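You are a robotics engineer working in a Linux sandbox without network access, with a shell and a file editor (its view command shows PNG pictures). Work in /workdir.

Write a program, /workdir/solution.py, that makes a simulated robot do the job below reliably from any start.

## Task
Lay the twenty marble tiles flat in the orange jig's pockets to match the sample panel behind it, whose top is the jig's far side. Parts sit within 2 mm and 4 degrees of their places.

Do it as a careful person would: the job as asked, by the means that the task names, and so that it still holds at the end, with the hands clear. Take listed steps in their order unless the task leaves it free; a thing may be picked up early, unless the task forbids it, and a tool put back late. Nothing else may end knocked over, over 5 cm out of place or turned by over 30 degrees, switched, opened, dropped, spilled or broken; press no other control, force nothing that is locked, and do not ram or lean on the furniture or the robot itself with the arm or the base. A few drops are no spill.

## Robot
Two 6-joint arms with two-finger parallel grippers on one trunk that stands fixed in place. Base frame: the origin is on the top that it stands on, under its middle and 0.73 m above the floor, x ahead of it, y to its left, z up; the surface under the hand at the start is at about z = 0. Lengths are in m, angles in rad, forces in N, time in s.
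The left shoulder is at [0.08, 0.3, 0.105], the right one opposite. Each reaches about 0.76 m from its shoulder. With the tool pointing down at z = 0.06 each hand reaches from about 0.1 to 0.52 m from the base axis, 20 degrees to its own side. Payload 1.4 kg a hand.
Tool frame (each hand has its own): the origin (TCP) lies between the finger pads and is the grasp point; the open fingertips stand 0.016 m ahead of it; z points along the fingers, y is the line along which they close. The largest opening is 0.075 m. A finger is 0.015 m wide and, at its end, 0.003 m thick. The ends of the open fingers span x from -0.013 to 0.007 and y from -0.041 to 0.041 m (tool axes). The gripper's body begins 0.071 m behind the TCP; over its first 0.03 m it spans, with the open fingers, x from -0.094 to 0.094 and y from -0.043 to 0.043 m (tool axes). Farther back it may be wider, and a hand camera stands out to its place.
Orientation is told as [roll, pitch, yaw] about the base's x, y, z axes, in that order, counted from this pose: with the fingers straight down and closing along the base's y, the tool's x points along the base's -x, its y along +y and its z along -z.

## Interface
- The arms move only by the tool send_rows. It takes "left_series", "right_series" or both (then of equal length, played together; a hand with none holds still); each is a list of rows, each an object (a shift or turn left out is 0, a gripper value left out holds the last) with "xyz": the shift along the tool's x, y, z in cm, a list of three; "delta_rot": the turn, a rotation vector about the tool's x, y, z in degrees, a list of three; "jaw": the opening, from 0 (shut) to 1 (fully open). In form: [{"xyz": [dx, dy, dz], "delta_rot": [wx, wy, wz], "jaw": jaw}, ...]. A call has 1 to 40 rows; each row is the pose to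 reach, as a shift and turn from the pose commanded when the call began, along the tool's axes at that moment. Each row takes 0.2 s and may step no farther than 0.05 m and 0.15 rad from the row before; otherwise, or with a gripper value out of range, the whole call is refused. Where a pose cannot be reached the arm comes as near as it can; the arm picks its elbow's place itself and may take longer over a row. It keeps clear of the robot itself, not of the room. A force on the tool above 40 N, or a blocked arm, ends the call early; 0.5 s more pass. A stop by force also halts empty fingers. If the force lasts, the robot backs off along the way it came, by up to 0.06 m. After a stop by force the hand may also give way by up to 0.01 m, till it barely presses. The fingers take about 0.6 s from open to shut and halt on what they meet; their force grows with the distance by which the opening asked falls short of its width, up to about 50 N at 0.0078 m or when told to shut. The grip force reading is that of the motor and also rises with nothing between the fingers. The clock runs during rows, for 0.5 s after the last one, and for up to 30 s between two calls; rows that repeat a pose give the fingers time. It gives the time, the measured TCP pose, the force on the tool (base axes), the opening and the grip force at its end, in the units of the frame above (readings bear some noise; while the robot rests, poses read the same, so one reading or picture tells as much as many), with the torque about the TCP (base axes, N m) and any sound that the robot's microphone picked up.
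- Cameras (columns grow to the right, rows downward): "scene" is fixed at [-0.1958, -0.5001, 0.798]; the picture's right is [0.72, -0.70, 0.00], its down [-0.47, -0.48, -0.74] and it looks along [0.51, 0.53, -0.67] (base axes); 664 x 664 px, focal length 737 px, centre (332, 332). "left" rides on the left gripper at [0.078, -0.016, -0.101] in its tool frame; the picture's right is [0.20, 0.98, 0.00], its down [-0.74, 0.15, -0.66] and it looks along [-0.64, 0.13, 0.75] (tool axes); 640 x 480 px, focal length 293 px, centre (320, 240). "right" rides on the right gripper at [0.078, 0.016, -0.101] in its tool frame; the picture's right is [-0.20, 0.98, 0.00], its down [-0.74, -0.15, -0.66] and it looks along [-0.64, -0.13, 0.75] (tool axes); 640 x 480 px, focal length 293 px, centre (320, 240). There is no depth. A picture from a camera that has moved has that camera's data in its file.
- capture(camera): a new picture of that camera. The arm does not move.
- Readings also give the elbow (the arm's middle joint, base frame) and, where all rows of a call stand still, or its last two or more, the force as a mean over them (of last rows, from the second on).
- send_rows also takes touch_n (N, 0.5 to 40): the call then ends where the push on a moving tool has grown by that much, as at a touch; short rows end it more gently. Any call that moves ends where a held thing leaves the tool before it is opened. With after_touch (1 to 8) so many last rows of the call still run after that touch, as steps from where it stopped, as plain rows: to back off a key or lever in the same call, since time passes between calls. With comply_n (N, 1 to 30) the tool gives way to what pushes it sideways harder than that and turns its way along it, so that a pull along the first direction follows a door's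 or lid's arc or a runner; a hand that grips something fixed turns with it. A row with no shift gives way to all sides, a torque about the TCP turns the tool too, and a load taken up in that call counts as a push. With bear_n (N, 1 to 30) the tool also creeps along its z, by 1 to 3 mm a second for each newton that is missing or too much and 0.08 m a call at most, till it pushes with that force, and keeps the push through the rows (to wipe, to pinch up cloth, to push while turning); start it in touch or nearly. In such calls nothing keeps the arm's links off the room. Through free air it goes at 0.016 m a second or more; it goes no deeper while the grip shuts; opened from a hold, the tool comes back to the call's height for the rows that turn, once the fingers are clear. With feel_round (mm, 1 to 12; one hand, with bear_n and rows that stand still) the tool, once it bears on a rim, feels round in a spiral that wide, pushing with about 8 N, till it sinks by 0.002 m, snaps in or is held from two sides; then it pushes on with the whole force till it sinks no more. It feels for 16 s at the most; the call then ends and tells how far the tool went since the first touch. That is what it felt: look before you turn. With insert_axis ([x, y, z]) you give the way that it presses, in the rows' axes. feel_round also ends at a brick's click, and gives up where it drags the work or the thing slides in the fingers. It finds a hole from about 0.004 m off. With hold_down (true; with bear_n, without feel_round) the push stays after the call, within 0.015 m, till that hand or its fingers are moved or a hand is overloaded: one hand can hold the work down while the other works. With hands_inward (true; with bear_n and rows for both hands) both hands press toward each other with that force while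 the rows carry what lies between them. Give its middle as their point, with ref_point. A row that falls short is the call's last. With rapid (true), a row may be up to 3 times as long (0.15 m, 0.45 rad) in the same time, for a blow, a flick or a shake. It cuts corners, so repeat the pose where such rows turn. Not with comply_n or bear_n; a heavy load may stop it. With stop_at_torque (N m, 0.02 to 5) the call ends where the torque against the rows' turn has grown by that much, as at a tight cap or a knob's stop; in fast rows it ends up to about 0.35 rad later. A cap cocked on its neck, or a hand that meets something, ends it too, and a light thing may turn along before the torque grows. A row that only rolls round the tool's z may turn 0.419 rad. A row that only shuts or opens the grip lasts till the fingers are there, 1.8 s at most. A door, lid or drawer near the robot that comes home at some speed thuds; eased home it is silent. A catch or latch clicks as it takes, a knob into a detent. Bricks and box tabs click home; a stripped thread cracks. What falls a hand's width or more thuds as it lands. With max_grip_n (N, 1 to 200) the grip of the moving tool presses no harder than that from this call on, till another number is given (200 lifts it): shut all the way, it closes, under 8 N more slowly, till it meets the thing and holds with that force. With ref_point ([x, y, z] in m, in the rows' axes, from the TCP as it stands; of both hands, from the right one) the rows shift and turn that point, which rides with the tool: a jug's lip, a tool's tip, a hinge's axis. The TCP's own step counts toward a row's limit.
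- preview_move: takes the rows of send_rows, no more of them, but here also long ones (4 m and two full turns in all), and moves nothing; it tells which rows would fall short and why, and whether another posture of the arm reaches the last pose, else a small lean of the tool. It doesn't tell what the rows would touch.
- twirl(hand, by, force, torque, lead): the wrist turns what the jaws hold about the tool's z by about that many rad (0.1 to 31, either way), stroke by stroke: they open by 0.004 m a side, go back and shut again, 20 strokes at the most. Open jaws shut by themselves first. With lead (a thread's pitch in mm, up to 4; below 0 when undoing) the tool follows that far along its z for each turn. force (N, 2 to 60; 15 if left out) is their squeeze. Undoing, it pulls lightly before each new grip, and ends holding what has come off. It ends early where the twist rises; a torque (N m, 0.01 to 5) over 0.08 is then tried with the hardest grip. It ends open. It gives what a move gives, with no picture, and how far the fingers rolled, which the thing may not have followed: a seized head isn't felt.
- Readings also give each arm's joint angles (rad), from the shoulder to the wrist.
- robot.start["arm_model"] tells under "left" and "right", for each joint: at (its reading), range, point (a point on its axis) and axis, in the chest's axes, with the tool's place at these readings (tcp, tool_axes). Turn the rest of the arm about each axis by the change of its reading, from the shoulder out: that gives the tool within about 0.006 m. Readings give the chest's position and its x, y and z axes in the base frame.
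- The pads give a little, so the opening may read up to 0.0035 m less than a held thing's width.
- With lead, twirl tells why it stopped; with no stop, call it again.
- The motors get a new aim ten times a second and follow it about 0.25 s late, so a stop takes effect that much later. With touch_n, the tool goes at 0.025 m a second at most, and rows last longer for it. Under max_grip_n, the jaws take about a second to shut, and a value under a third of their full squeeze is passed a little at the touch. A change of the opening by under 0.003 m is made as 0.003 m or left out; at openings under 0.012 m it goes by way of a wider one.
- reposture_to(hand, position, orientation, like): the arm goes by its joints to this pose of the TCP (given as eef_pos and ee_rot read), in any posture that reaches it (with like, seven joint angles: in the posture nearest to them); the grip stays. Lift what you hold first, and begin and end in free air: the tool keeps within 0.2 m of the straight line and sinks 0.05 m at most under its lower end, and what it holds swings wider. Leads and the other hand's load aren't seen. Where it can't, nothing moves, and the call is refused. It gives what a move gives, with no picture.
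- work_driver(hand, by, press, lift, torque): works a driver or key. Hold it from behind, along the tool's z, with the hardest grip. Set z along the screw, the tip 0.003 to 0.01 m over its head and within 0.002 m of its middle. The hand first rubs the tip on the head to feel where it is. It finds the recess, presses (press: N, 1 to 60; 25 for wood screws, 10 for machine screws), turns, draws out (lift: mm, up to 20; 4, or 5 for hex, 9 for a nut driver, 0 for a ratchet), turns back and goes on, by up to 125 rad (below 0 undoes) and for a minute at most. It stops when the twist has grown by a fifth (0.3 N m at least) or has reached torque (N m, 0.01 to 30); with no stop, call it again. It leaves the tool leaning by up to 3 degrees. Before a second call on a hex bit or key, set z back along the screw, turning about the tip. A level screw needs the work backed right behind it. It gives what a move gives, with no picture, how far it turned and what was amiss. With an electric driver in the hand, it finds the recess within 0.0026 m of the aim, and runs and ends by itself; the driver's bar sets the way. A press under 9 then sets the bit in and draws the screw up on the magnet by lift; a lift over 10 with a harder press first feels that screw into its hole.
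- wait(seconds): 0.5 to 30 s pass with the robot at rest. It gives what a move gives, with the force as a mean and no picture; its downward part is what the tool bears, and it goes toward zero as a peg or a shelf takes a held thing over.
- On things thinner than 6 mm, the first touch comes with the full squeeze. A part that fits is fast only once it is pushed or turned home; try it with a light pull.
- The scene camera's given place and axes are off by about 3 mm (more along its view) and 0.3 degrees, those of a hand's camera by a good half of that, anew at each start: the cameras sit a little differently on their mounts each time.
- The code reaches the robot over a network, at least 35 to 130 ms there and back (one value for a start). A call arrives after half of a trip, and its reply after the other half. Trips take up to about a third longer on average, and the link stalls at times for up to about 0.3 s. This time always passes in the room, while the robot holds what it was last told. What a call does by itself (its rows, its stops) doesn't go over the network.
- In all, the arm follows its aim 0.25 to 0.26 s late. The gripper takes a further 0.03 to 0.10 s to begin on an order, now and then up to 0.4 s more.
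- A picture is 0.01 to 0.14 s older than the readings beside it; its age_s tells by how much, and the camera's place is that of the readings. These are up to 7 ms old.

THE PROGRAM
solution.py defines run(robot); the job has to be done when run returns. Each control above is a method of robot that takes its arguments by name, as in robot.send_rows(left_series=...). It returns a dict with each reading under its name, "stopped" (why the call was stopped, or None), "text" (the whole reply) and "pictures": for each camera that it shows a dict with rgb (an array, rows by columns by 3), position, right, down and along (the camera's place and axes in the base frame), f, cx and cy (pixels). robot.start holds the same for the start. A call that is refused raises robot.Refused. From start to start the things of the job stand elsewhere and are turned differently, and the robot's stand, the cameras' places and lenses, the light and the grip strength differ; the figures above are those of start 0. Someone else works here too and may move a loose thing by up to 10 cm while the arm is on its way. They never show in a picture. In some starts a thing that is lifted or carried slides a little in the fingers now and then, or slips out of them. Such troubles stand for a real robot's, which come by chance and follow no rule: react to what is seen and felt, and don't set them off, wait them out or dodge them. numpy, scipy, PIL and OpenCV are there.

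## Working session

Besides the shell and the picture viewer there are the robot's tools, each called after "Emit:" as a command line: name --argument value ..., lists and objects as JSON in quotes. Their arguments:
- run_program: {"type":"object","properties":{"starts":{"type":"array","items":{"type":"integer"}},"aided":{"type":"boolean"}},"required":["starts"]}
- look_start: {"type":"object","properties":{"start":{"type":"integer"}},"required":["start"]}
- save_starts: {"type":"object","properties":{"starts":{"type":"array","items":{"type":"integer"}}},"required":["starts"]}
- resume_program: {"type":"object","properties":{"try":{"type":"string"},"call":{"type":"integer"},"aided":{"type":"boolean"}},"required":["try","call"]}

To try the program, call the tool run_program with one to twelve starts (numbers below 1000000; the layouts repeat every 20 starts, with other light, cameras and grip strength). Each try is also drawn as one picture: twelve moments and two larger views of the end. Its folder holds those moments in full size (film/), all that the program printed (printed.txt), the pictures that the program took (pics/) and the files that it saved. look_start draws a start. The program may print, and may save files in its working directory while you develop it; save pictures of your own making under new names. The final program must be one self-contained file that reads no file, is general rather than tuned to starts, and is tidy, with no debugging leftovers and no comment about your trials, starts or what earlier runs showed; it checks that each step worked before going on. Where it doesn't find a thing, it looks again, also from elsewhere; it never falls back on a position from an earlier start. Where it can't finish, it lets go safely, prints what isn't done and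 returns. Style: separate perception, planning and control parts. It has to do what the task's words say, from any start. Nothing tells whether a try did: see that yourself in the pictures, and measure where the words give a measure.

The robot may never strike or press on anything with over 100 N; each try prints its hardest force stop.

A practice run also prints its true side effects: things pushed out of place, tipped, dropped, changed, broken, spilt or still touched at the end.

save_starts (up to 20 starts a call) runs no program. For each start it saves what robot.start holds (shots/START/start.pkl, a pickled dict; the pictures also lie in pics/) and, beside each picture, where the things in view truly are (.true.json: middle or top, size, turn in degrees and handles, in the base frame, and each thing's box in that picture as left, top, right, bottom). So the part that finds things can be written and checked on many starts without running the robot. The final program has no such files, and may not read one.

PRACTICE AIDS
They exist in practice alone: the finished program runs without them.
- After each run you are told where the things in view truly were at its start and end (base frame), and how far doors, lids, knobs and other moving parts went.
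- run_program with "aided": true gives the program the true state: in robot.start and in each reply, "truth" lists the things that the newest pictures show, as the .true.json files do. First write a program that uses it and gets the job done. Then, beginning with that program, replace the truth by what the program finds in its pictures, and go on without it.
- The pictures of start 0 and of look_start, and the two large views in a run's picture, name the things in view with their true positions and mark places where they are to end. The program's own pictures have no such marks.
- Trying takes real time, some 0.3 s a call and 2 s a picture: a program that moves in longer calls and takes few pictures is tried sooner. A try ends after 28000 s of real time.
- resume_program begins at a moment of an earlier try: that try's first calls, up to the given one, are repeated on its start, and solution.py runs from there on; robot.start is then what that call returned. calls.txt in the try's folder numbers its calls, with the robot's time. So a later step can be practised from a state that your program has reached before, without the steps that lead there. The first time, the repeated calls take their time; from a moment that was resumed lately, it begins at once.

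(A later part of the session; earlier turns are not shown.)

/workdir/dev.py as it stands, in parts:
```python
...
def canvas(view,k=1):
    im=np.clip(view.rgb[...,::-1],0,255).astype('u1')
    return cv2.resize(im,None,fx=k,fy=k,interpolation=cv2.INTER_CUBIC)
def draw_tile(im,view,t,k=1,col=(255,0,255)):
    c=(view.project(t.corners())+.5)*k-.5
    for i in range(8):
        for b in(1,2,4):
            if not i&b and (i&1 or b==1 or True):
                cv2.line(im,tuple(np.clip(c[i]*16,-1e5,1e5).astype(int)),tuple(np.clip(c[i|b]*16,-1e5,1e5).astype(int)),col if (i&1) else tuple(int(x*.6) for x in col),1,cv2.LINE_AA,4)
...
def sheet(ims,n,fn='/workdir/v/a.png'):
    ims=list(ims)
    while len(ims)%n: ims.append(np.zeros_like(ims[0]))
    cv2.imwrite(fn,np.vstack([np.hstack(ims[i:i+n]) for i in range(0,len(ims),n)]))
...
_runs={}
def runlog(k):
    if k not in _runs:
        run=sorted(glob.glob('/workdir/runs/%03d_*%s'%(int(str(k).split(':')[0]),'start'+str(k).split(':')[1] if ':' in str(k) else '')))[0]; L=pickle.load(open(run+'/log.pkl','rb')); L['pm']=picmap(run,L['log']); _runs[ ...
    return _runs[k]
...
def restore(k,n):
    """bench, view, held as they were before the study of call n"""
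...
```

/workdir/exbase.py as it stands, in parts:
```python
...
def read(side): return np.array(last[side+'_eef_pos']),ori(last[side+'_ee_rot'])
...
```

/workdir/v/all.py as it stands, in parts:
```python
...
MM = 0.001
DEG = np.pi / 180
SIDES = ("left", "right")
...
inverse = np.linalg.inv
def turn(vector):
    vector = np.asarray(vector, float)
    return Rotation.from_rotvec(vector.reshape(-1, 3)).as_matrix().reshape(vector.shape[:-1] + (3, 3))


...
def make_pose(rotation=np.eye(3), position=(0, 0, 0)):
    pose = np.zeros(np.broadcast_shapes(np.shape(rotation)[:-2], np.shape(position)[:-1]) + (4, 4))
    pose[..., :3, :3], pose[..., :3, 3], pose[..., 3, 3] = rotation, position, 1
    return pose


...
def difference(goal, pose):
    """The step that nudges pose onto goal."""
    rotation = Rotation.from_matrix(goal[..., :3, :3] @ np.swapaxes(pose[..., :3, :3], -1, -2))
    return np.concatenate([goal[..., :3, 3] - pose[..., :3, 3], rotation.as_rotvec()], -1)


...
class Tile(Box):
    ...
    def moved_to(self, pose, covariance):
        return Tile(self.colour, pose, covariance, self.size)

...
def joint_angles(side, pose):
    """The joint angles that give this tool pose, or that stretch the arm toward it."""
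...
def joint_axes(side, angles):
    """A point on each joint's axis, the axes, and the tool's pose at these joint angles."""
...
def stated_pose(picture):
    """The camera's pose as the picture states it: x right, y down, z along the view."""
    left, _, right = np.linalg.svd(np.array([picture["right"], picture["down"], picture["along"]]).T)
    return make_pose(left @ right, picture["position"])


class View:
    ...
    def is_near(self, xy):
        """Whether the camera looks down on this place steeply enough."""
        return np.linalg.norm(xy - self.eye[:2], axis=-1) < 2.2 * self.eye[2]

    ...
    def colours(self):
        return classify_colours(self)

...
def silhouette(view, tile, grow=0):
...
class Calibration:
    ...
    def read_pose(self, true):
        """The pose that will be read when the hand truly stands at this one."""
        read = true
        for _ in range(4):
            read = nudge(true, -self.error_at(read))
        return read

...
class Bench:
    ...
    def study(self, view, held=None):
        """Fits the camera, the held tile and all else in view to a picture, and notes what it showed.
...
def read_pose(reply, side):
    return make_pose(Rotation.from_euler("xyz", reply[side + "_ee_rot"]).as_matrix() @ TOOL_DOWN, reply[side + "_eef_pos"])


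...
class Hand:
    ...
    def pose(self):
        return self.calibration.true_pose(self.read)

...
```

View /workdir/v/a.png

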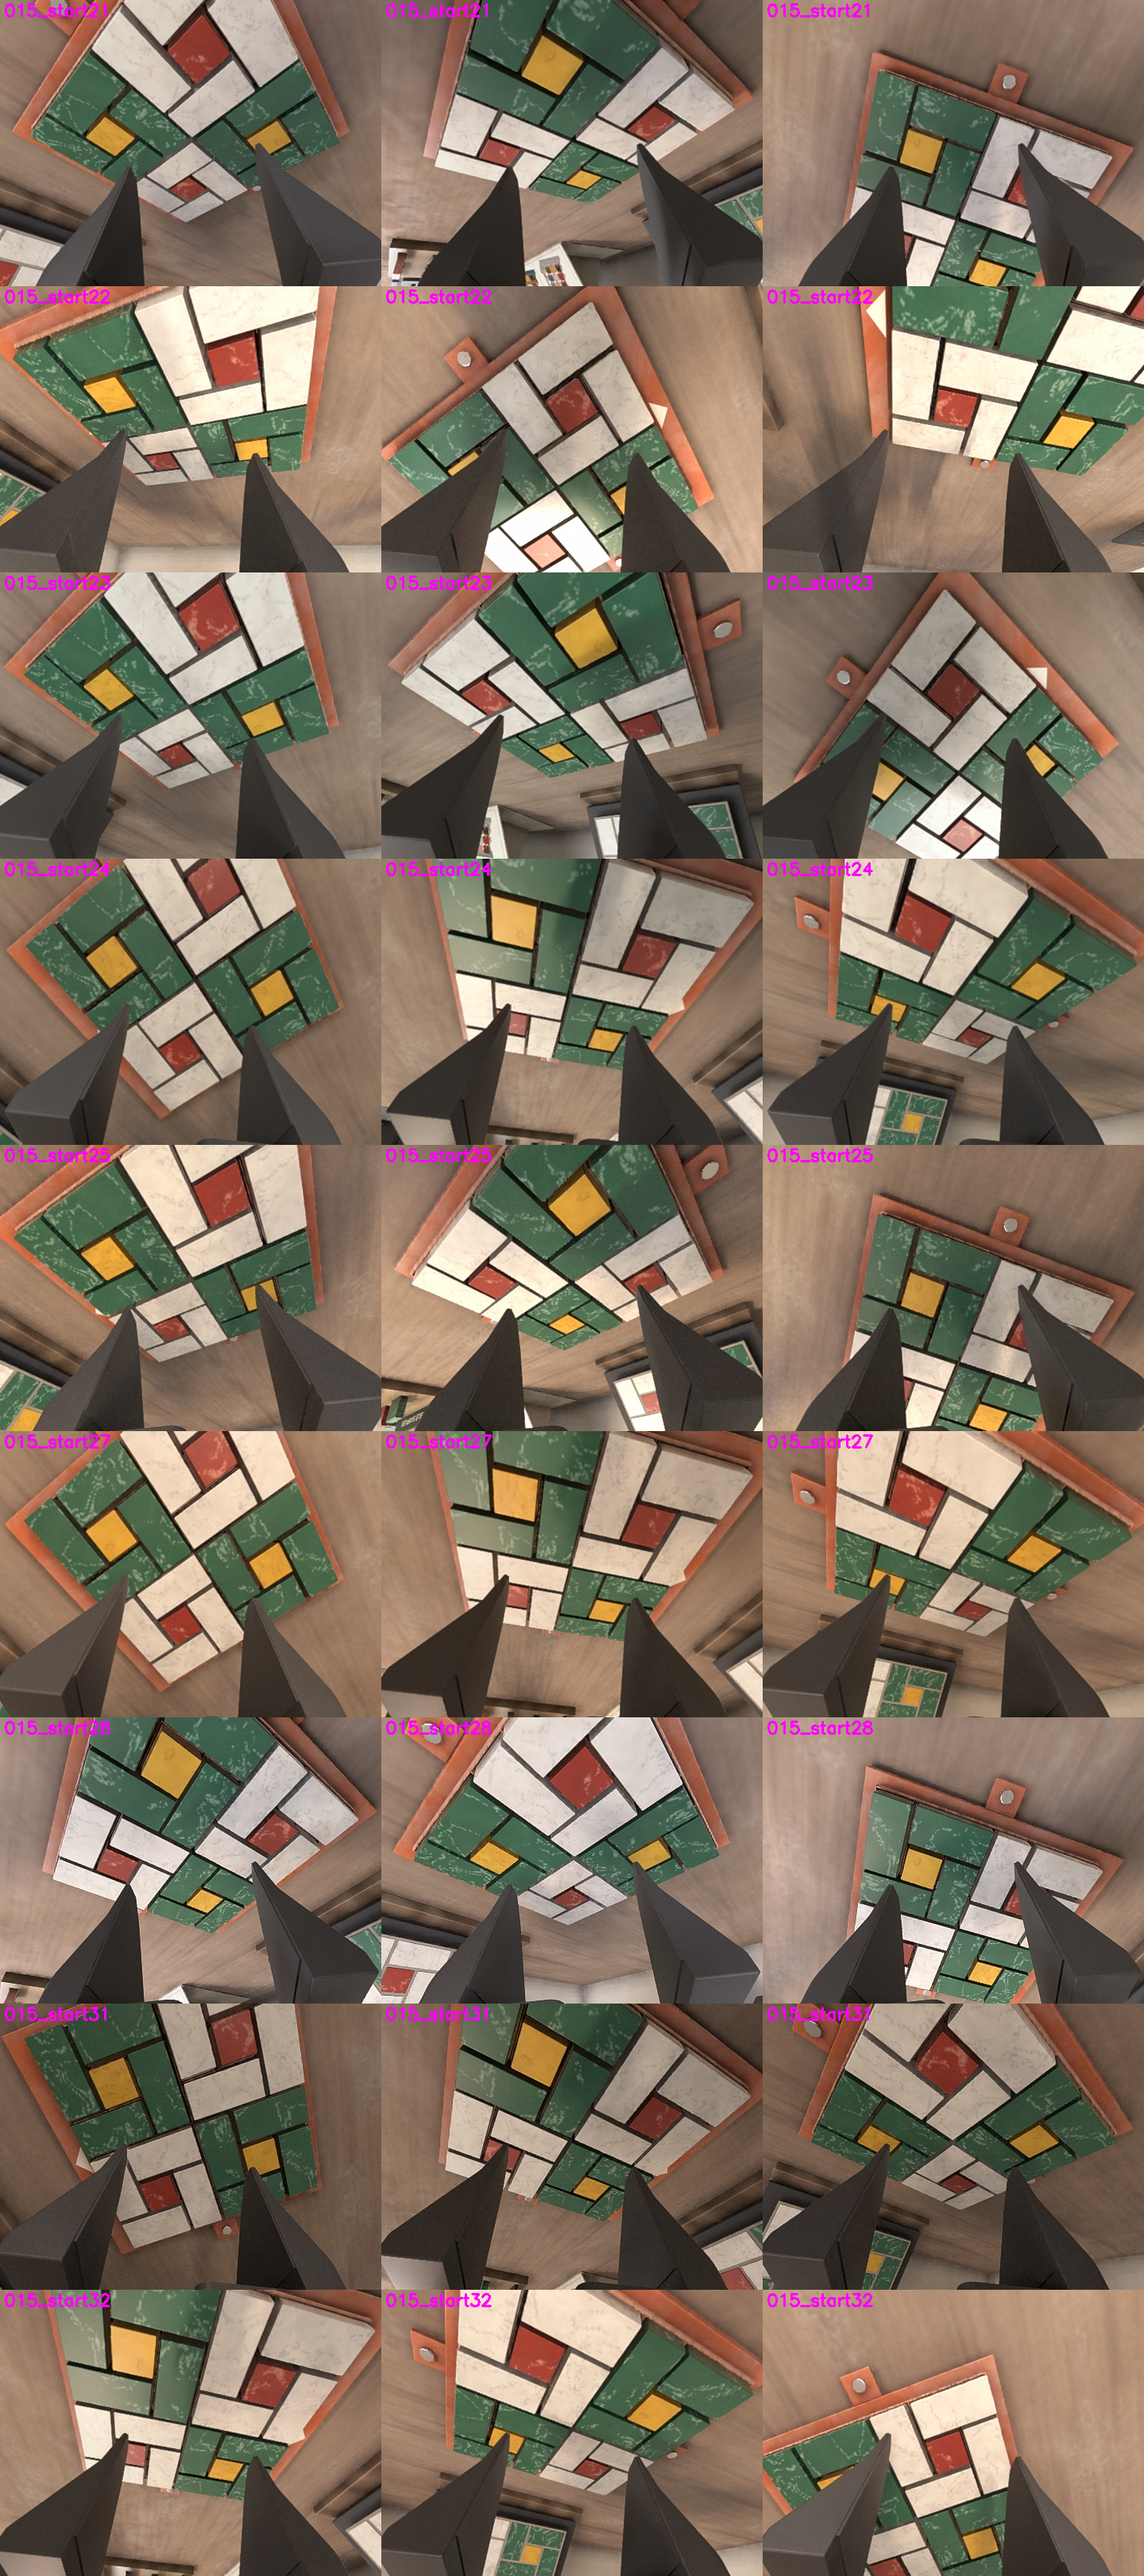

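```bash
cd /workdir; cat > t40.py <<'E'
# pictures at given calls with the known loose tiles (magenta) and the measured ones (yellow)
from dev import *
ims=[]
for a in sys.argv[1:]:
    k,n=a.split(','); n=int(n)
    b,v,held,s,cam=restore(k,n)
    before=[t.moved_to(t.pose.copy(),None) for t in b.loose]
    orig=b.tiles_in; got=[]
    def ti(*x):
        got[:]=orig(*x); return list(got)
    b.tiles_in=ti
    m=b.study(v,held)
    im=canvas(v,1)
    for t in before:
        if v.is_near(t.xy): draw_tile(im,v,t,1)
    for t in got: draw_tile(im,v,t,1,(0,255,255) if m and t in m else (0,0,255))
    print(a,[(t.colour,(t.xy*1000).round().tolist(),t.seen,round(t.support,2),round(float(t.match),2),bool(m and t in m)) for t in got if not(m and t in m)])
    im=im[:360,40:600].copy(); cv2.putText(im,a,(5,20),0,.7,(255,0,255),2); ims.append(im)
sheet(ims,3)
E
python t40.py 15:22,67 15:23,53 15:23,465 15:23,467 15:23,515 15:24,405 15:24,587 15:25,46 14:29,212 14:30,14 14:30,225 15:22,217; for a in 22:67 23:53 23:465 23:467 23:515 24:405 24:587 25:46; do s=${a%:*}; n=${a#*:}; awk -F'[][ ]' -v n=$n '$2<n && /PICK/{l=$0} END{print l}' runs/015_start$s/printed.txt; done
```

```text
15:22,67 [('white', [221.0, 344.0], 58, np.float64(0.07), -0.39, False), ('green', [369.0, 388.0], 23, np.float64(0.57), 0.27, False)]
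15:23,53 [('green', [308.0, 235.0], 30, np.float64(0.0), -0.17, False), ('white', [499.0, 349.0], 39, np.float64(0.23), -0.0, False)]
15:23,465 [('white', [532.0, -181.0], 40, np.float64(0.2), -0.3, False), ('white', [525.0, -263.0], 86, np.float64(0.36), 0.21, False), ('white', [513.0, -316.0], 103, np.float64(0.5), 0.27, False)]
15:23,467 [('white', [522.0, -190.0], 28, np.float64(0.04), -0.32, False)]
15:23,515 [('white', [529.0, -187.0], 76, np.float64(0.17), -0.32, False), ('white', [513.0, -263.0], 122, np.float64(0.3), 0.21, False), ('white', [501.0, -197.0], 133, np.float64(0.6), 0.31, False), ('white', [551.0, -3.0], 49, np.float64(0.41), 0.36, False)]
15:24,405 [('white', [378.0, -167.0], 0, 0.0, 0.0, False)]
15:24,587 []
15:25,46 [('yellow', [256.0, 172.0], 59, np.float64(0.05), -0.35, False), ('green', [311.0, 262.0], 40, np.float64(0.52), 0.34, False), ('green', [379.0, 232.0], 25, np.float64(0.44), 0.32, False)]
14:29,212 [('white', [217.0, -130.0], 68, np.float64(0.03), -0.41, False), ('white', [303.0, -171.0], 30, np.float64(0.93), 0.59, False)]
14:30,14 [('green', [379.0, 77.0], 60, np.float64(0.1), -0.25, False), ('white', [247.0, 103.0], 0, 0.0, 0.0, False), ('green', [283.0, -35.0], 12, np.float64(0.25), 0.11, False)]
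14:30,225 [('white', [304.0, 66.0], 0, 0.0, 0.0, False), ('white', [491.0, 113.0], 26, np.float64(0.96), 0.67, False), ('green', [304.0, 66.0], 0, 0.0, 0.0, False)]
15:22,217 []
[65 142s] PICK left white [57, 27, 15] [0.227, 0.349, 0.007] yaw 141 tilt 0 w 27 tilt 0 rim True pocket 3
[51 105s] PICK left green [57, 27, 15] [0.315, 0.24, 0.008] yaw 97 tilt 0 w 27 tilt 0 rim True pocket 12
[463 729s] PICK right white [57, 27, 15] [0.536, -0.183, 0.008] yaw 111 tilt 0 w 57 tilt 10 rim True pocket 15
[465 732s] PICK right white [57, 27, 15] [0.511, -0.19, 0.007] yaw 110 tilt 0 w 27 tilt 5 rim True pocket 15
[512 810s] PICK right white [57, 27, 15] [0.538, -0.183, 0.007] yaw 111 tilt 0 w 57 tilt 10 rim True pocket 15
[403 686s] PICK left yellow [27, 27, 15] [0.455, -0.141, 0.008] yaw 0 tilt 0 w 27 tilt 0 rim True pocket 9
[585 958s] PICK left white [57, 27, 15] [0.514, -0.064, 0.008] yaw 89 tilt 0 w 27 tilt 5 rim True pocket 2
[44 78s] PICK left yellow [27, 27, 15] [0.257, 0.179, 0.008] yaw 4 tilt 0 w 27 tilt 0 rim True pocket 14
```

View /workdir/v/a.png

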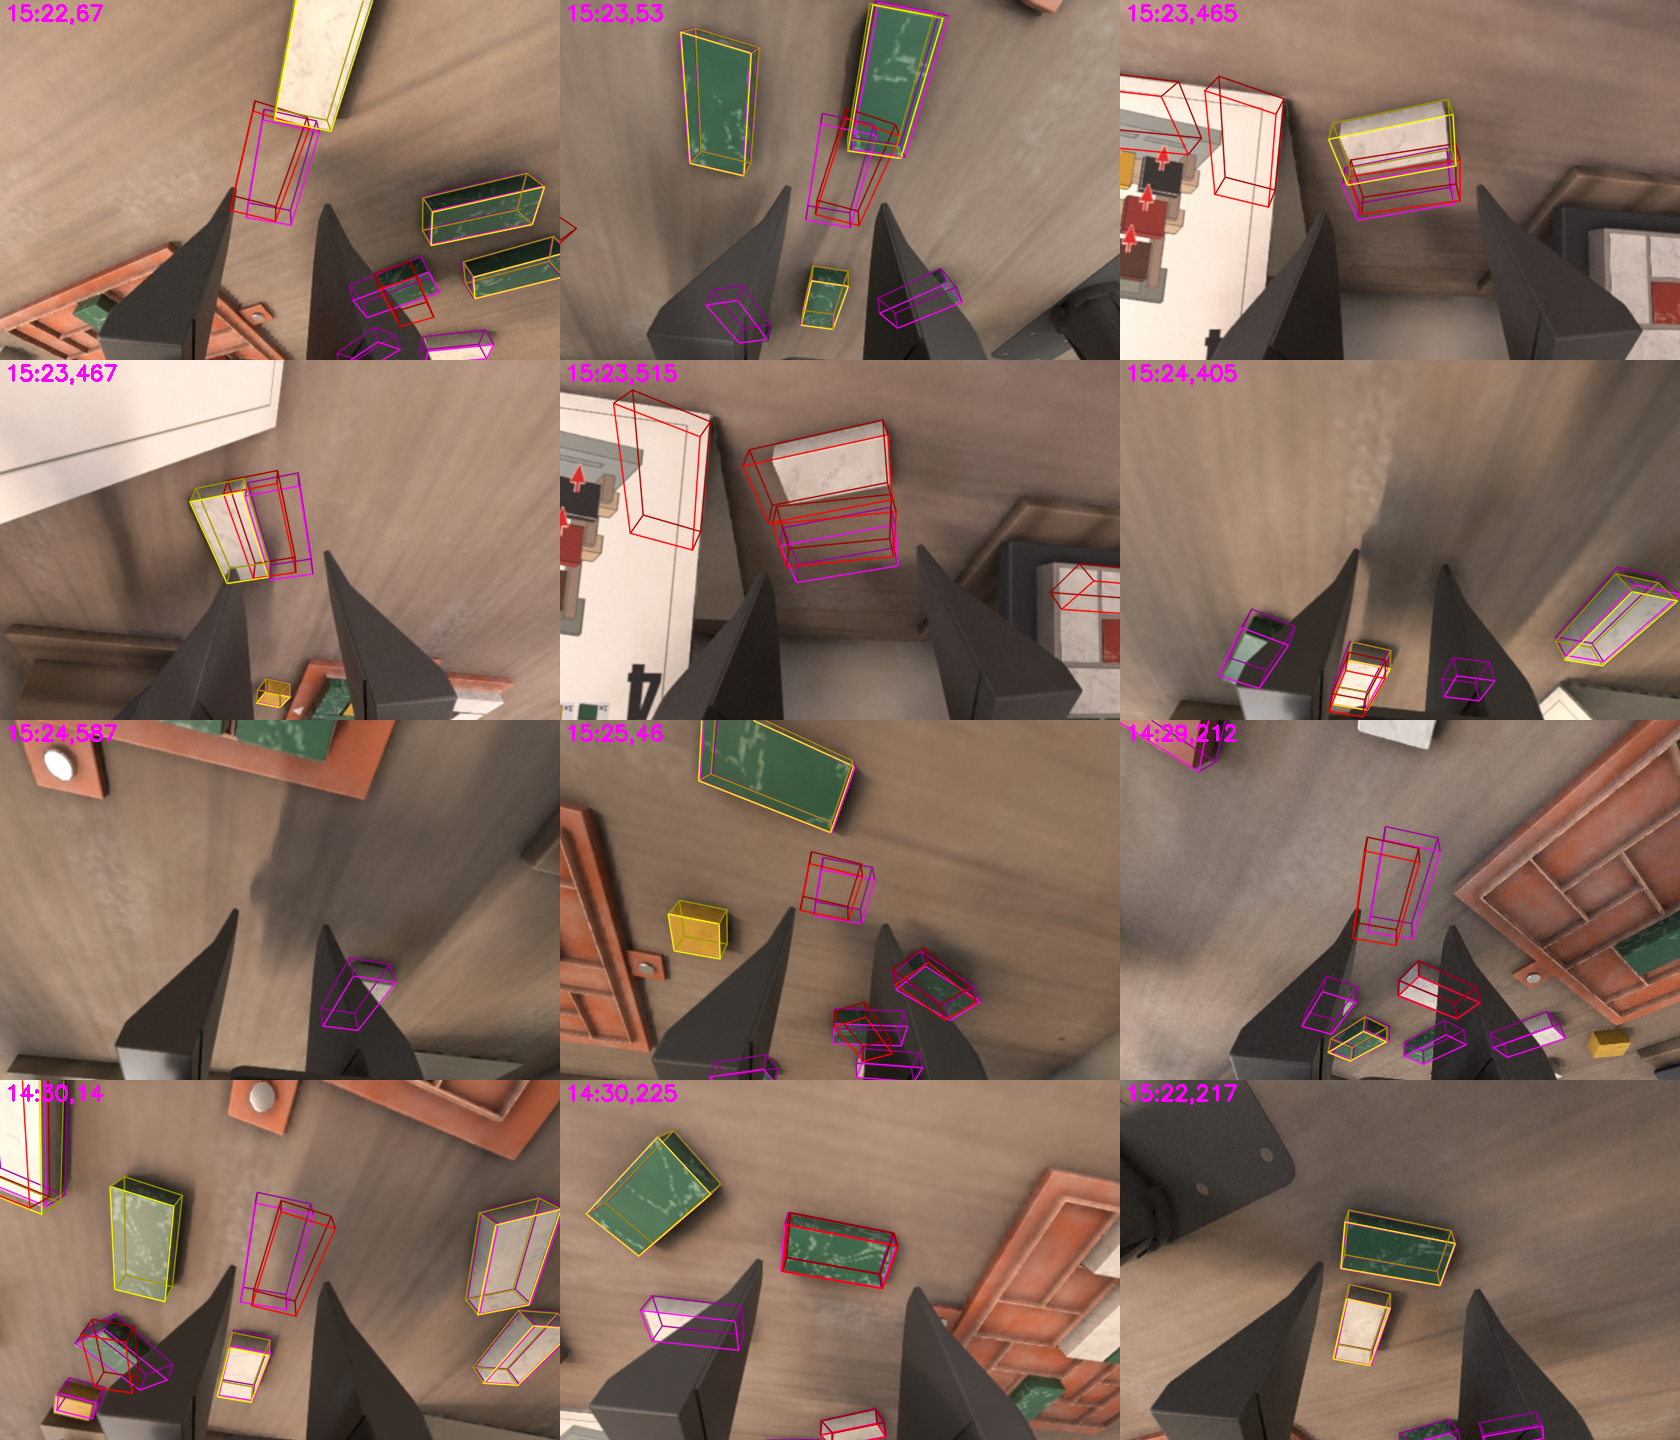

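```bash
cd /workdir; cat t21.py; awk -F'[][ ]' '($2>=455 && $2<=480) || ($2>=510 && $2<=545)' runs/015_start23/printed.txt | grep -v doubt | cut -c1-170; python t21.py 15:23 462 468;  python t21.py 15:23 512 521
```

```text
# per-call listing: python t21.py RUN a b
from dev import *
L=runlog(sys.argv[1])
prev=None
for n in range(int(sys.argv[2]),int(sys.argv[3])+1):
    name,kw,r=L['log'][n-1]
    if name!='send_rows':
        print(n,name,[ (x['name'].split()[0],np.round(np.array(x['centre'])*1000,1).tolist(),x.get('yaw'),x.get('tilt')) for x in r.get('truth',[]) if 'marble' in x['name'] and (x['centre'][2]>.0165 or x.get('tilt',0)>1)] if isinstance(r,dict) else r); continue
    s='left' if 'left_series' in kw else 'right'; rows=kw[s+'_series']
    print(n,s[0],len(rows),'cmd',np.round(np.array(rows[-1]['xyz'])*10,1),np.round(rows[-1]['delta_rot'],1),rows[-1].get('jaw'),'pos',np.round(np.array(r[s+'_eef_pos'])*1000,1),np.round(np.array(r[s+'_ee_rot'])/DEG,1),'F',r[s+'_ft_force'],'w',r[s+'_gripper_width'],r[s+'_gripper_force'],r['stopped'] or '')
[456 718s]    look inn [0.2, 0.4, 0.4, -0.2, 0.2, -0.0] jig 843/0.96 meas 0 loose 3 held 0.96/0.67 [-0.0, -0.1, 0.5, 0.0, 1.6, -0.1]
[458 720s]    look inn [0.1, 0.1, -0.1, -0.0, -0.0, -0.0] jig 839/0.97 meas 0 loose 3 held 1.00/0.71 [-0.0, 0.0, 0.5, 0.1, 1.5, -0.2]
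[458 720s]   ease from [-0.3, -0.5, 8.8, -0.1, -0.3, -0.1]
[459 724s]   eased True [-0.1, 0.4, 0.5, 0.2, -0.2, 0.2]
[463 729s]    look inn [-0.2, -0.3, -0.1, 0.0, -0.1, 0.1] jig 822/0.97 meas 1 loose 3 
[463 729s]   laid 17 seating 0.3 [-0.4, 0.4, 0.0, 0.0, 0.0, 0.0]
[463 729s] PICK right white [57, 27, 15] [0.536, -0.183, 0.008] yaw 111 tilt 0 w 57 tilt 10 rim True pocket 15
[465 732s]    look inn [0.2, 0.1, -0.4, -0.1, 0.2, 0.0] jig 181/1.00 meas 1 loose 3 
[465 732s] SETBACK a white tile isn't where it was
[465 732s] PICK right white [57, 27, 15] [0.511, -0.19, 0.007] yaw 110 tilt 0 w 27 tilt 5 rim True pocket 15
[467 737s]    look inn [-1.2, -0.4, 0.3, -0.1, -0.0, 0.1] jig 190/0.99 meas 2 loose 3 
[467 737s] SETBACK a white tile isn't where it was
[467 737s] PICK left red [27, 27, 15] [0.566, 0.292, 0.008] yaw 23 tilt 0 w 27 tilt 15 rim True pocket 19
[470 750s]    look inn [-0.2, -0.1, 0.2, 0.0, -0.1, -0.0] jig 0/0.00 meas 1 loose 3 
[473 752s]    look inn [0.0, -0.0, -0.5, 0.1, -0.1, 0.0] jig 0/0.00 meas 1 loose 3 
[479 760s] LAY 19
[512 810s]    look inn [-0.8, 0.3, -1.4, -0.1, -0.2, 0.0] jig 703/0.96 meas 0 loose 1 
[512 810s]   laid 19 seating 0.9 [0.0, -0.8, 0.0, 0.0, 0.0, 0.0]
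[512 810s] PICK right white [57, 27, 15] [0.538, -0.183, 0.007] yaw 111 tilt 0 w 57 tilt 10 rim True pocket 15
[515 821s]    look inn [0.0, -0.1, -2.1, 0.1, -0.2, 0.0] jig 470/0.95 meas 0 loose 0 
[515 821s] SETBACK a white tile isn't where it was
[515 821s] SEARCH []
[516 823s] SETBACK the right hand fell short
[516 823s] SEARCH []
[518 828s]    look inn [0.0, -0.0, -0.0, -0.0, 0.0, -0.0] jig 231/0.93 meas 1 loose 1 
[518 828s] PICK right white [57, 27, 15] [0.538, -0.186, 0.007] yaw 110 tilt 0 w 27 tilt 15 rim False pocket 15
[520 837s]    look inn [0.1, -0.5, -1.8, 0.2, 0.1, 0.0] jig 94/0.94 meas 1 loose 1 
[520 837s] SETBACK there is no room to take a white tile this way
[520 837s] PICK right white [57, 27, 15] [0.54, -0.185, 0.007] yaw 110 tilt 0 w 57 tilt 35 rim False pocket 15
[523 843s]    look inn [-0.7, 0.1, 3.8, -0.3, 0.5, 0.0] jig 94/0.94 meas 1 loose 1 
[527 847s]    look inn [0.0, 0.0, 0.0, 0.0, 0.0, 0.0] jig 94/0.94 meas 0 loose 1 
[536 864s]    look inn [0.7, 1.0, -0.4, 0.2, -0.4, -0.0] jig 432/0.91 meas 0 loose 0 held 1.00/0.66 [-0.4, 0.4, -0.1, -0.4, 0.1, -0.2]
[541 872s] PUT white [57, 27, 15] [0.194, 0.025, 0.008] yaw -160 tilt 0
[541 872s] PICK left white [57, 27, 15] [0.194, 0.025, 0.008] yaw -160 tilt 0 w 57 tilt 0 rim True pocket 15
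[544 884s]    look inn [1.0, 0.3, -0.4, 0.1, 0.0, 0.2] jig 555/0.94 meas 1 loose 1 
462 r 2 cmd [ -3.1  -0.6 -14.9] [ 0. -0.  0.] 1.0 pos [391.9  -0.5  67.3] [ -1.2 -10.2  -2.6] F [-0.1, -1.4, -0.2] w 0.075 0.0 
463 capture []
464 r 10 cmd [-136.9 -177.3   40.5] [ -4.6   3.3 -19.6] 0.9466666666666668 pos [ 519.1 -186.    50.3] [ 0.5 -4.7 17.1] F [-3.6, -1.1, -0.2] w 0.072 0.0 
465 capture []
466 r 17 cmd [21.  -3.4 -4.4] [-10.1   3.5 -89.3] 0.5466666666666667 pos [ 504.  -196.3   57.4] [  2.   -4.6 107. ] F [-1.3, -0.7, 0.5] w 0.0421 0.0 
467 capture []
468 r 38 cmd [166.6 441.  -76.9] [  -1.8    1.8 -179.7] 1.0 pos [ 137.3 -488.3  132.7] [ -0.7   3.7 -72.9] F [0.3, 1.1, -1.5] w 0.075 0.1 
512 capture []
513 l 20 cmd [285.3 -38.7  16.4] [  16.9  -14.1 -108.3] 1.0 pos [263.9 376.5 132.1] [-1.7  2.  20. ] F [0.9, 0.3, -0.8] w 0.075 0.0 
514 r 23 cmd [174.4 464.   84.8] [ -3.6  -8.4 -90.4] 0.9466666666666668 pos [ 525.9 -183.5   46.1] [ 0.5 -5.3 17.3] F [0.7, 0.4, 0.3] w 0.072 0.1 
515 capture []
516 r 2 cmd [ 0.2 -1.6 -6.9] [-0.   0.6  0.2] None pos [ 531.4 -183.2   61.8] [ 0.4 -8.5 17.2] F [-0.7, 0.4, 0.0] w 0.072 0.1 
517 r 23 cmd [ 453.2 -175.9 -141.3] [ 5.3 10.  90.6] 1.0 pos [ 131.6 -490.   140.8] [ -3.3   3.7 -73.6] F [0.7, 0.1, 0.0] w 0.075 0.0 
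518 capture []
519 r 36 cmd [172.4 467.9  84.2] [-29.9   0.7 176.8] 0.5466666666666667 pos [ 527.4 -187.8   48.6] [  1.9  14.9 107.6] F [-2.7, -0.9, 0.7] w 0.0421 0.1 
520 capture []
521 r 1 cmd [ 2.3  0.3 -5.3] [ 0.2 -0.1  0.2] None pos [ 525.  -187.4   47.6] [  2.8  15.2 108. ] F [-3.8, -1.9, -1.5] w 0.0421 0.1 
```

```bash
cd /workdir; cat > t41.py <<'E'
from dev import *
L=runlog('15:23')
sm=inverse(read_pose(L['start'],'right'))@stated_pose(L['start']['pictures']['right'])
for n in [464,465,466,467,514,515,516,519,520]:
    name,kw,r=L['log'][n-1]
    if name=='capture':
        p=r['pictures']['right']; rd=stated_pose(p)@inverse(sm); st=L['states'][n]
        print(n,'cap read',rd[:3,3]*1000,'age',p.get('age_s'),'model q',joint_angles('right',rd),'err',difference(st['hands']['right']['pose'],rd)/[MM,MM,MM,DEG,DEG,DEG],'sig',np.sqrt(np.diag(st['prior'][1]))/[MM,MM,MM,DEG,DEG,DEG])
    else: print(n,np.array(r['right_eef_pos'])*1000,r['right_joint angles'],'model q',joint_angles('right',read_pose(r,'right')), r['right_elbow'])
E
python t41.py; tail -5 runs/015_start23/printed.txt; ls runs/015_start23
```

```text
464 [ 519.1 -186.    50.3] [0.244, 1.089, 0.0, 0.459, 1.513, 1.557, -0.056] model q [0.24 1.09 0.46 1.51 0.01 0.06] [0.3061, -0.2391, 0.2273]
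465 cap read [ 519.04 -185.97   50.2 ] age 0.049 model q [0.24 1.09 0.46 1.51 0.01 0.06] err [ 8.41  0.4   0.16  0.76 -3.32  3.38] sig [1.45 1.49 1.21 0.23 0.24 0.22]
466 [ 504.  -196.3   57.4] [0.297, 0.81, 0.0, 0.948, 1.419, 1.491, -1.573] model q [0.3  0.81 0.95 1.42 0.08 1.57] [0.2619, -0.238, 0.2869]
467 cap read [ 503.61 -196.85   57.73] age 0.05 model q [0.3  0.81 0.95 1.42 0.08 1.57] err [ 9.86  4.25  0.55  1.22 -3.13  3.17] sig [1.47 1.45 1.1  0.24 0.24 0.23]
514 [ 525.9 -183.5   46.1] [0.244, 1.178, 0.0, 0.295, 1.576, 1.557, -0.058] model q [0.25 1.18 0.28 1.58 0.01 0.06] [0.3161, -0.2361, 0.206]
515 cap read [ 525.53 -184.28   44.19] age 0.038 model q [0.24 1.17 0.33 1.56 0.01 0.06] err [ 8.21 -0.29 -0.09  0.71 -3.25  3.24] sig [1.51 1.56 1.25 0.24 0.25 0.23]
516 [ 531.4 -183.2   61.8] [0.243, 1.086, 0.0, 0.41, 1.496, 1.555, -0.058] model q [0.24 1.09 0.4  1.5  0.02 0.06] [0.306, -0.239, 0.2279]
519 [ 527.4 -187.8   48.6] [0.412, 0.991, 0.0, 0.731, 1.482, 1.826, -1.454] model q [ 0.41  0.99  0.73  1.48 -0.25  1.45] [0.281, -0.2041, 0.25]
520 cap read [ 527.67 -187.87   48.93] age 0.035 model q [ 0.41  0.99  0.74  1.48 -0.26  1.45] err [ 8.15  4.73 -0.71  1.28 -2.09  3.01] sig [1.49 1.55 1.18 0.25 0.25 0.23]
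[608 1031s]      doubt 4:+1.8
[610 1038s]    look inn [-0.3, 0.2, -0.9, -0.3, 0.2, -0.1] jig 703/0.96 meas 0 loose 0 
[610 1038s]   inspected 10 7 9 5 3 6 7 6 7 7 7 9 8 8 8 8 8 9 11 8
All twenty tiles lie in their pockets.
[611 1045s] END cpu 174
calls.txt
film
film.png
log.pkl
pics
printed.txt
solution.py
```

```bash
cd /workdir; sed -n '/^def match_of/,/^def /p' parts/b_psearch.py | head -20; cat > t42.py <<'E'
from dev import *
b,v,held,s,cam=restore('15:23',523); T=[t for t in b.loose][0]; print(T.pose[:3,3])
for n in (465,515,467,520):
    b,v,held,s,cam=restore('15:23',n)
    P=s['hands']['right']['pose']; pts,ax,_=joint_axes('right',joint_angles('right',P)); p0=v.pose.copy()
    for j in range(1,4):
        best=[]
        for d in np.arange(-0.25,0.25,0.005):
            R=turn(ax[j]*d); M=make_pose(R,pts[j]-R@pts[j]); v.pose=M@p0
            sil=silhouette(v,T); w=v.colours['white']*v.clear
            ring=cv2.dilate(sil.astype('u1'),np.ones((15,15)))>0; ring&=~sil
            best.append((w[sil].mean()-w[ring].mean() if sil.any() else -1,d))
        print(n,'joint',j+1,np.round(max(best),3))
E
python t42.py
```

```text
def match_of(views, tile, others):
    """The share of a perfect match that the tile's pose gets in these views."""
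    score, most = np.sum([evidence(view, tile, tile.pose[None], others) for view in views], axis=0)[:, 0]
    return score / max(most, 3)


def beyond_known(view, colour, jig, tiles):
[ 0.54 -0.19  0.01]
465 joint 2 [ 0.68 -0.08]
465 joint 3 [ 0.86 -0.08]
465 joint 4 [ 0.72 -0.1 ]
515 joint 2 [ 0.37 -0.12]
515 joint 3 [ 0.86 -0.12]
515 joint 4 [ 0.62 -0.15]
467 joint 2 [0.75 0.01]
467 joint 3 [0.73 0.  ]
467 joint 4 [0.73 0.  ]
520 joint 2 [0.91 0.  ]
520 joint 3 [0.91 0.  ]
520 joint 4 [0.91 0.  ]
```

```bash
cd /workdir; cat > t43.py <<'E'
from dev import *
import re
for d in sorted(glob.glob('runs/01[345]_*')):
    k=str(int(d[5:8]))+':'+d.split('start')[1]
    L=runlog(k); txt=open(d+'/printed.txt').read().split('\n')
    last=None
    for n,(name,kw,r) in enumerate(L['log'],1):
        if not isinstance(r,dict): continue
        if name=='send_rows': last=r
        elif kw.get('camera') in SIDES and last:
            q=last[kw['camera']+'_joint angles']
            if q[3]<0.8 or q[4]>1.49:
                ls=[l for l in txt if l.startswith('[%d '%n) and ('look' in l or 'SETB' in l)]
                print(k,n,kw['camera'][0],'elbow %.2f wrist %.2f'%(q[3],q[4]),' | '.join(l.split(']',1)[1].strip()[:75] for l in ls))
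    del _runs[k]
E
sed -i 's/^from dev import \*/from dev import *\nfrom dev import _runs/' t43.py; python t43.py
```

```text
13:6 431 l elbow 0.67 wrist 1.36 look inn [-0.7, 0.3, -0.1, 0.1, -0.1, 0.0] jig 258/0.96 meas 4 loose 11
13:6 435 l elbow 0.79 wrist 1.25 look inn [-0.1, -0.2, -0.3, 0.0, -0.0, 0.0] jig 185/0.96 meas 2 loose 10
13:6 469 l elbow 0.73 wrist 1.36 look inn [-0.7, 0.5, -0.1, -0.1, 0.0, 0.1] jig 482/0.99 meas 2 loose 9 held
13:6 476 l elbow 0.78 wrist 1.31 look inn [-0.2, -0.0, -0.1, 0.0, -0.0, -0.0] jig 493/0.97 meas 2 loose 9 he
13:6 772 l elbow 0.71 wrist 0.75 look inn [-0.6, -0.1, 2.3, 0.0, -0.0, -0.0] jig 516/0.98 meas 1 loose 2
13:6 796 l elbow 0.54 wrist 1.43 look inn [-0.0, -0.0, -0.4, 0.0, -0.0, -0.0] jig 0/0.00 meas 1 loose 2
13:6 798 l elbow 0.70 wrist 1.30 look inn [-0.5, -0.3, 0.9, 0.1, -0.2, 0.0] jig 0/0.00 meas 1 loose 2
13:6 806 l elbow 0.70 wrist 1.30 look inn [-0.5, -0.3, -0.5, 0.1, -0.3, 0.0] jig 0/0.00 meas 1 loose 2
13:6 834 r elbow 0.62 wrist 1.36 look inn [0.2, 0.0, -0.0, -0.0, 0.1, -0.0] jig 0/0.00 meas 1 loose 1
13:6 838 r elbow 0.79 wrist 1.22 look inn [-0.6, 0.0, -0.6, -0.0, -0.3, -0.0] jig 0/0.00 meas 1 loose 1
13:6 844 r elbow 0.76 wrist 1.23 look inn [-0.9, 0.0, -0.1, 0.0, -0.4, -0.0] jig 0/0.00 meas 1 loose 1
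13:6 849 r elbow 0.72 wrist 1.26 look inn [-0.8, 0.0, -0.1, 0.0, -0.4, -0.0] jig 0/0.00 meas 1 loose 1
14:29 488 l elbow 0.59 wrist 1.39 look inn [0.0, 0.1, 0.5, -0.1, 0.0, -0.0] jig 0/0.00 meas 1 loose 2
14:29 491 l elbow 0.76 wrist 1.26 look inn [0.0, -0.0, -0.1, -0.0, 0.0, -0.0] jig 0/0.00 meas 1 loose 2
14:29 496 l elbow 0.76 wrist 1.25 look inn [-0.5, -0.2, -0.5, 0.1, -0.3, -0.0] jig 0/0.00 meas 1 loose 2
14:30 7 r elbow 0.79 wrist 1.02 
14:30 567 l elbow 0.32 wrist 1.34 look inn [0.0, -0.0, 0.0, -0.0, -0.0, -0.0] jig 519/0.99 meas 1 loose 1
14:34 389 r elbow 0.79 wrist 1.33 look inn [-0.4, -0.2, 0.3, 0.1, 0.0, 0.0] jig 244/0.95 meas 1 loose 6
14:34 452 l elbow 0.54 wrist 1.47 look inn [0.9, -0.3, -0.3, 0.2, 0.2, -0.1] jig 706/0.97 meas 1 loose 3 held
14:34 455 l elbow 0.70 wrist 1.36 look inn [-0.4, -0.1, 0.0, 0.2, -0.0, 0.0] jig 821/0.98 meas 0 loose 3 held
14:34 461 l elbow 0.72 wrist 1.34 look inn [0.6, 0.1, 0.2, -0.1, 0.0, -0.0] jig 831/0.96 meas 0 loose 3 held 
14:34 463 l elbow 0.74 wrist 1.33 look inn [-0.0, -0.2, -0.2, 0.0, -0.0, 0.0] jig 846/0.97 meas 0 loose 3 hel
14:34 468 l elbow 0.73 wrist 1.34 look inn [0.8, 0.6, -0.0, -0.1, -0.0, 0.0] jig 762/0.98 meas 0 loose 3
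14:34 484 l elbow 0.46 wrist 1.46 look inn [0.2, -0.5, 0.2, 0.3, -0.0, -0.0] jig 736/0.99 meas 0 loose 2 held
14:34 493 l elbow 0.76 wrist 1.24 look inn [0.2, -0.4, 0.4, 0.1, -0.0, -0.1] jig 821/0.99 meas 0 loose 2 held
14:34 498 l elbow 0.65 wrist 1.32 look inn [0.4, 0.6, -0.1, -0.0, -0.0, 0.1] jig 865/0.99 meas 0 loose 2
14:34 500 l elbow 0.72 wrist 1.16 look inn [-0.2, 0.0, 1.4, 0.1, -0.0, -0.0] jig 833/0.99 meas 1 loose 2
15:21 651 l elbow 0.76 wrist 1.22 look inn [0.7, -1.4, 1.4, -0.1, 0.1, 0.1] jig 140/0.96 meas 1 loose 2
15:22 307 l elbow 0.79 wrist 1.40 look inn [-0.5, 0.3, 0.3, -0.0, 0.1, 0.0] jig 187/0.99 meas 2 loose 9
15:22 334 l elbow 0.66 wrist 1.44 look inn [-0.0, 0.3, 0.3, -0.1, -0.0, -0.0] jig 0/0.00 meas 1 loose 8
15:22 337 l elbow 0.79 wrist 1.32 look inn [-0.1, -0.1, -0.5, -0.0, -0.1, -0.0] jig 0/0.00 meas 1 loose 8
15:22 474 l elbow 0.73 wrist 1.26 look inn [-0.0, -0.1, -0.2, 0.0, -0.0, -0.0] jig 78/0.82 meas 1 loose 4
15:22 583 l elbow 0.68 wrist 0.86 look inn [-0.4, 0.1, 2.2, 0.1, 0.1, 0.0] jig 291/0.99 meas 1 loose 1
15:23 432 r elbow 0.77 wrist 1.40 look inn [-0.8, -1.1, -0.6, -0.3, -0.3, -0.0] jig 588/0.97 meas 1 loose 4 h
15:23 443 r elbow 0.72 wrist 1.43 look inn [-0.2, -0.2, 0.3, -0.1, 0.0, -0.0] jig 612/0.98 meas 2 loose 4
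15:23 465 r elbow 0.46 wrist 1.51 look inn [0.2, 0.1, -0.4, -0.1, 0.2, 0.0] jig 181/1.00 meas 1 loose 3 | SETBACK a white tile isn't where it was
15:23 470 l elbow 0.68 wrist 1.30 look inn [-0.2, -0.1, 0.2, 0.0, -0.1, -0.0] jig 0/0.00 meas 1 loose 3
15:23 491 l elbow 0.70 wrist 1.44 look inn [-1.3, 0.2, -0.1, -0.0, -0.0, 0.0] jig 753/0.99 meas 1 loose 2
15:23 515 r elbow 0.29 wrist 1.58 look inn [0.0, -0.1, -2.1, 0.1, -0.2, 0.0] jig 470/0.95 meas 0 loose 0 | SETBACK a white tile isn't where it was
15:23 520 r elbow 0.73 wrist 1.48 look inn [0.1, -0.5, -1.8, 0.2, 0.1, 0.0] jig 94/0.94 meas 1 loose 1 | SETBACK there is no room to take a white tile this way
15:24 7 r elbow 0.80 wrist 1.29 
15:24 405 l elbow 0.72 wrist 1.31 look inn [0.3, 0.2, 0.1, -0.1, 0.1, 0.0] jig 0/0.00 meas 2 loose 6 | SETBACK a yellow tile isn't where it was
15:24 408 l elbow 0.78 wrist 1.24 look inn [-0.2, 0.0, -0.3, -0.0, -0.1, 0.0] jig 0/0.00 meas 2 loose 5
15:25 532 l elbow 0.59 wrist 1.42 look inn [0.6, 0.1, -0.3, 0.2, 0.2, -0.1] jig 776/0.98 meas 0 loose 2 held 
15:25 538 l elbow 0.75 wrist 1.30 look inn [-0.4, -0.2, 0.2, 0.1, 0.1, 0.1] jig 949/0.95 meas 0 loose 2 held 
15:25 541 l elbow 0.78 wrist 1.27 look inn [0.8, 0.1, 0.0, -0.0, 0.0, -0.1] jig 912/0.98 meas 0 loose 2 held 
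15:25 544 l elbow 0.79 wrist 1.26 look inn [-0.1, 0.2, -0.0, 0.0, 0.0, -0.0] jig 953/0.98 meas 0 loose 2 held
15:25 549 l elbow 0.68 wrist 1.34 look inn [-0.6, -0.2, 0.0, 0.0, -0.1, 0.0] jig 813/0.96 meas 0 loose 2
15:25 556 l elbow 0.78 wrist 1.30 look inn [0.2, 0.2, -1.8, -0.2, 0.2, -0.0] jig 0/0.00 meas 1 loose 2
15:27 572 l elbow 1.92 wrist 1.51 look inn [0.2, 0.3, 0.0, -0.3, 0.0, -0.0] jig 78/0.79 meas 1 loose 1
15:28 504 l elbow 0.66 wrist 1.19 look inn [-0.3, 0.4, 1.8, 0.1, -0.0, -0.0] jig 368/0.99 meas 2 loose 2
15:28 514 l elbow 0.80 wrist 1.07 look inn [-0.1, 0.1, -0.1, 0.0, -0.1, 0.0] jig 368/0.99 meas 1 loose 2
15:28 534 l elbow 0.56 wrist 1.19 look inn [-0.4, -0.0, 0.6, -0.0, -0.1, -0.0] jig 241/0.97 meas 1 loose 1
15:28 544 l elbow 0.75 wrist 1.04 look inn [-0.4, -0.3, -0.9, -0.1, -0.2, -0.0] jig 299/0.98 meas 1 loose 1
15:28 558 r elbow 0.80 wrist 1.04 look inn [-2.7, -0.1, -0.1, -0.2, -0.2, 0.1] jig 258/0.98 meas 1 loose 1
15:31 459 l elbow 0.77 wrist 1.29 look inn [-0.2, 0.2, -1.3, -0.2, -0.2, -0.0] jig 0/0.00 meas 2 loose 3
15:31 489 l elbow 0.71 wrist 1.20 look inn [-0.0, -0.1, -0.4, 0.0, -0.0, 0.0] jig 0/0.00 meas 2 loose 2
15:32 7 r elbow 0.69 wrist 1.42 
15:32 354 l elbow 0.62 wrist 1.36 look inn [0.2, 0.4, 0.6, 0.1, 0.0, -0.0] jig 89/0.94 meas 3 loose 7
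15:32 358 l elbow 0.79 wrist 1.22 look inn [-0.0, -0.3, 1.0, 0.2, 0.3, 0.1] jig 133/0.94 meas 3 loose 7
15:32 373 l elbow 0.61 wrist 1.38 look inn [-0.0, -0.3, -0.2, 0.1, 0.1, -0.1] jig 170/0.93 meas 1 loose 6
15:32 377 l elbow 0.74 wrist 1.27 look inn [-0.6, 0.3, 0.1, -0.2, -0.0, -0.1] jig 234/0.93 meas 1 loose 6
15:32 507 r elbow 0.74 wrist 1.38 look inn [-0.8, 1.0, 0.2, -0.3, -0.2, -0.0] jig 488/0.90 meas 1 loose 2 hel
15:32 539 r elbow 0.71 wrist 1.39 look inn [0.0, -0.3, 0.0, 0.0, -0.1, -0.1] jig 685/0.87 meas 0 loose 2
15:32 557 l elbow 0.53 wrist 1.25 look inn [-0.0, 0.0, -0.8, -0.1, -0.1, -0.0] jig 133/0.98 meas 1 loose 2
15:32 561 l elbow 0.75 wrist 1.08 look inn [-0.0, -0.3, 0.3, 0.3, 0.0, -0.0] jig 133/0.98 meas 1 loose 2
```

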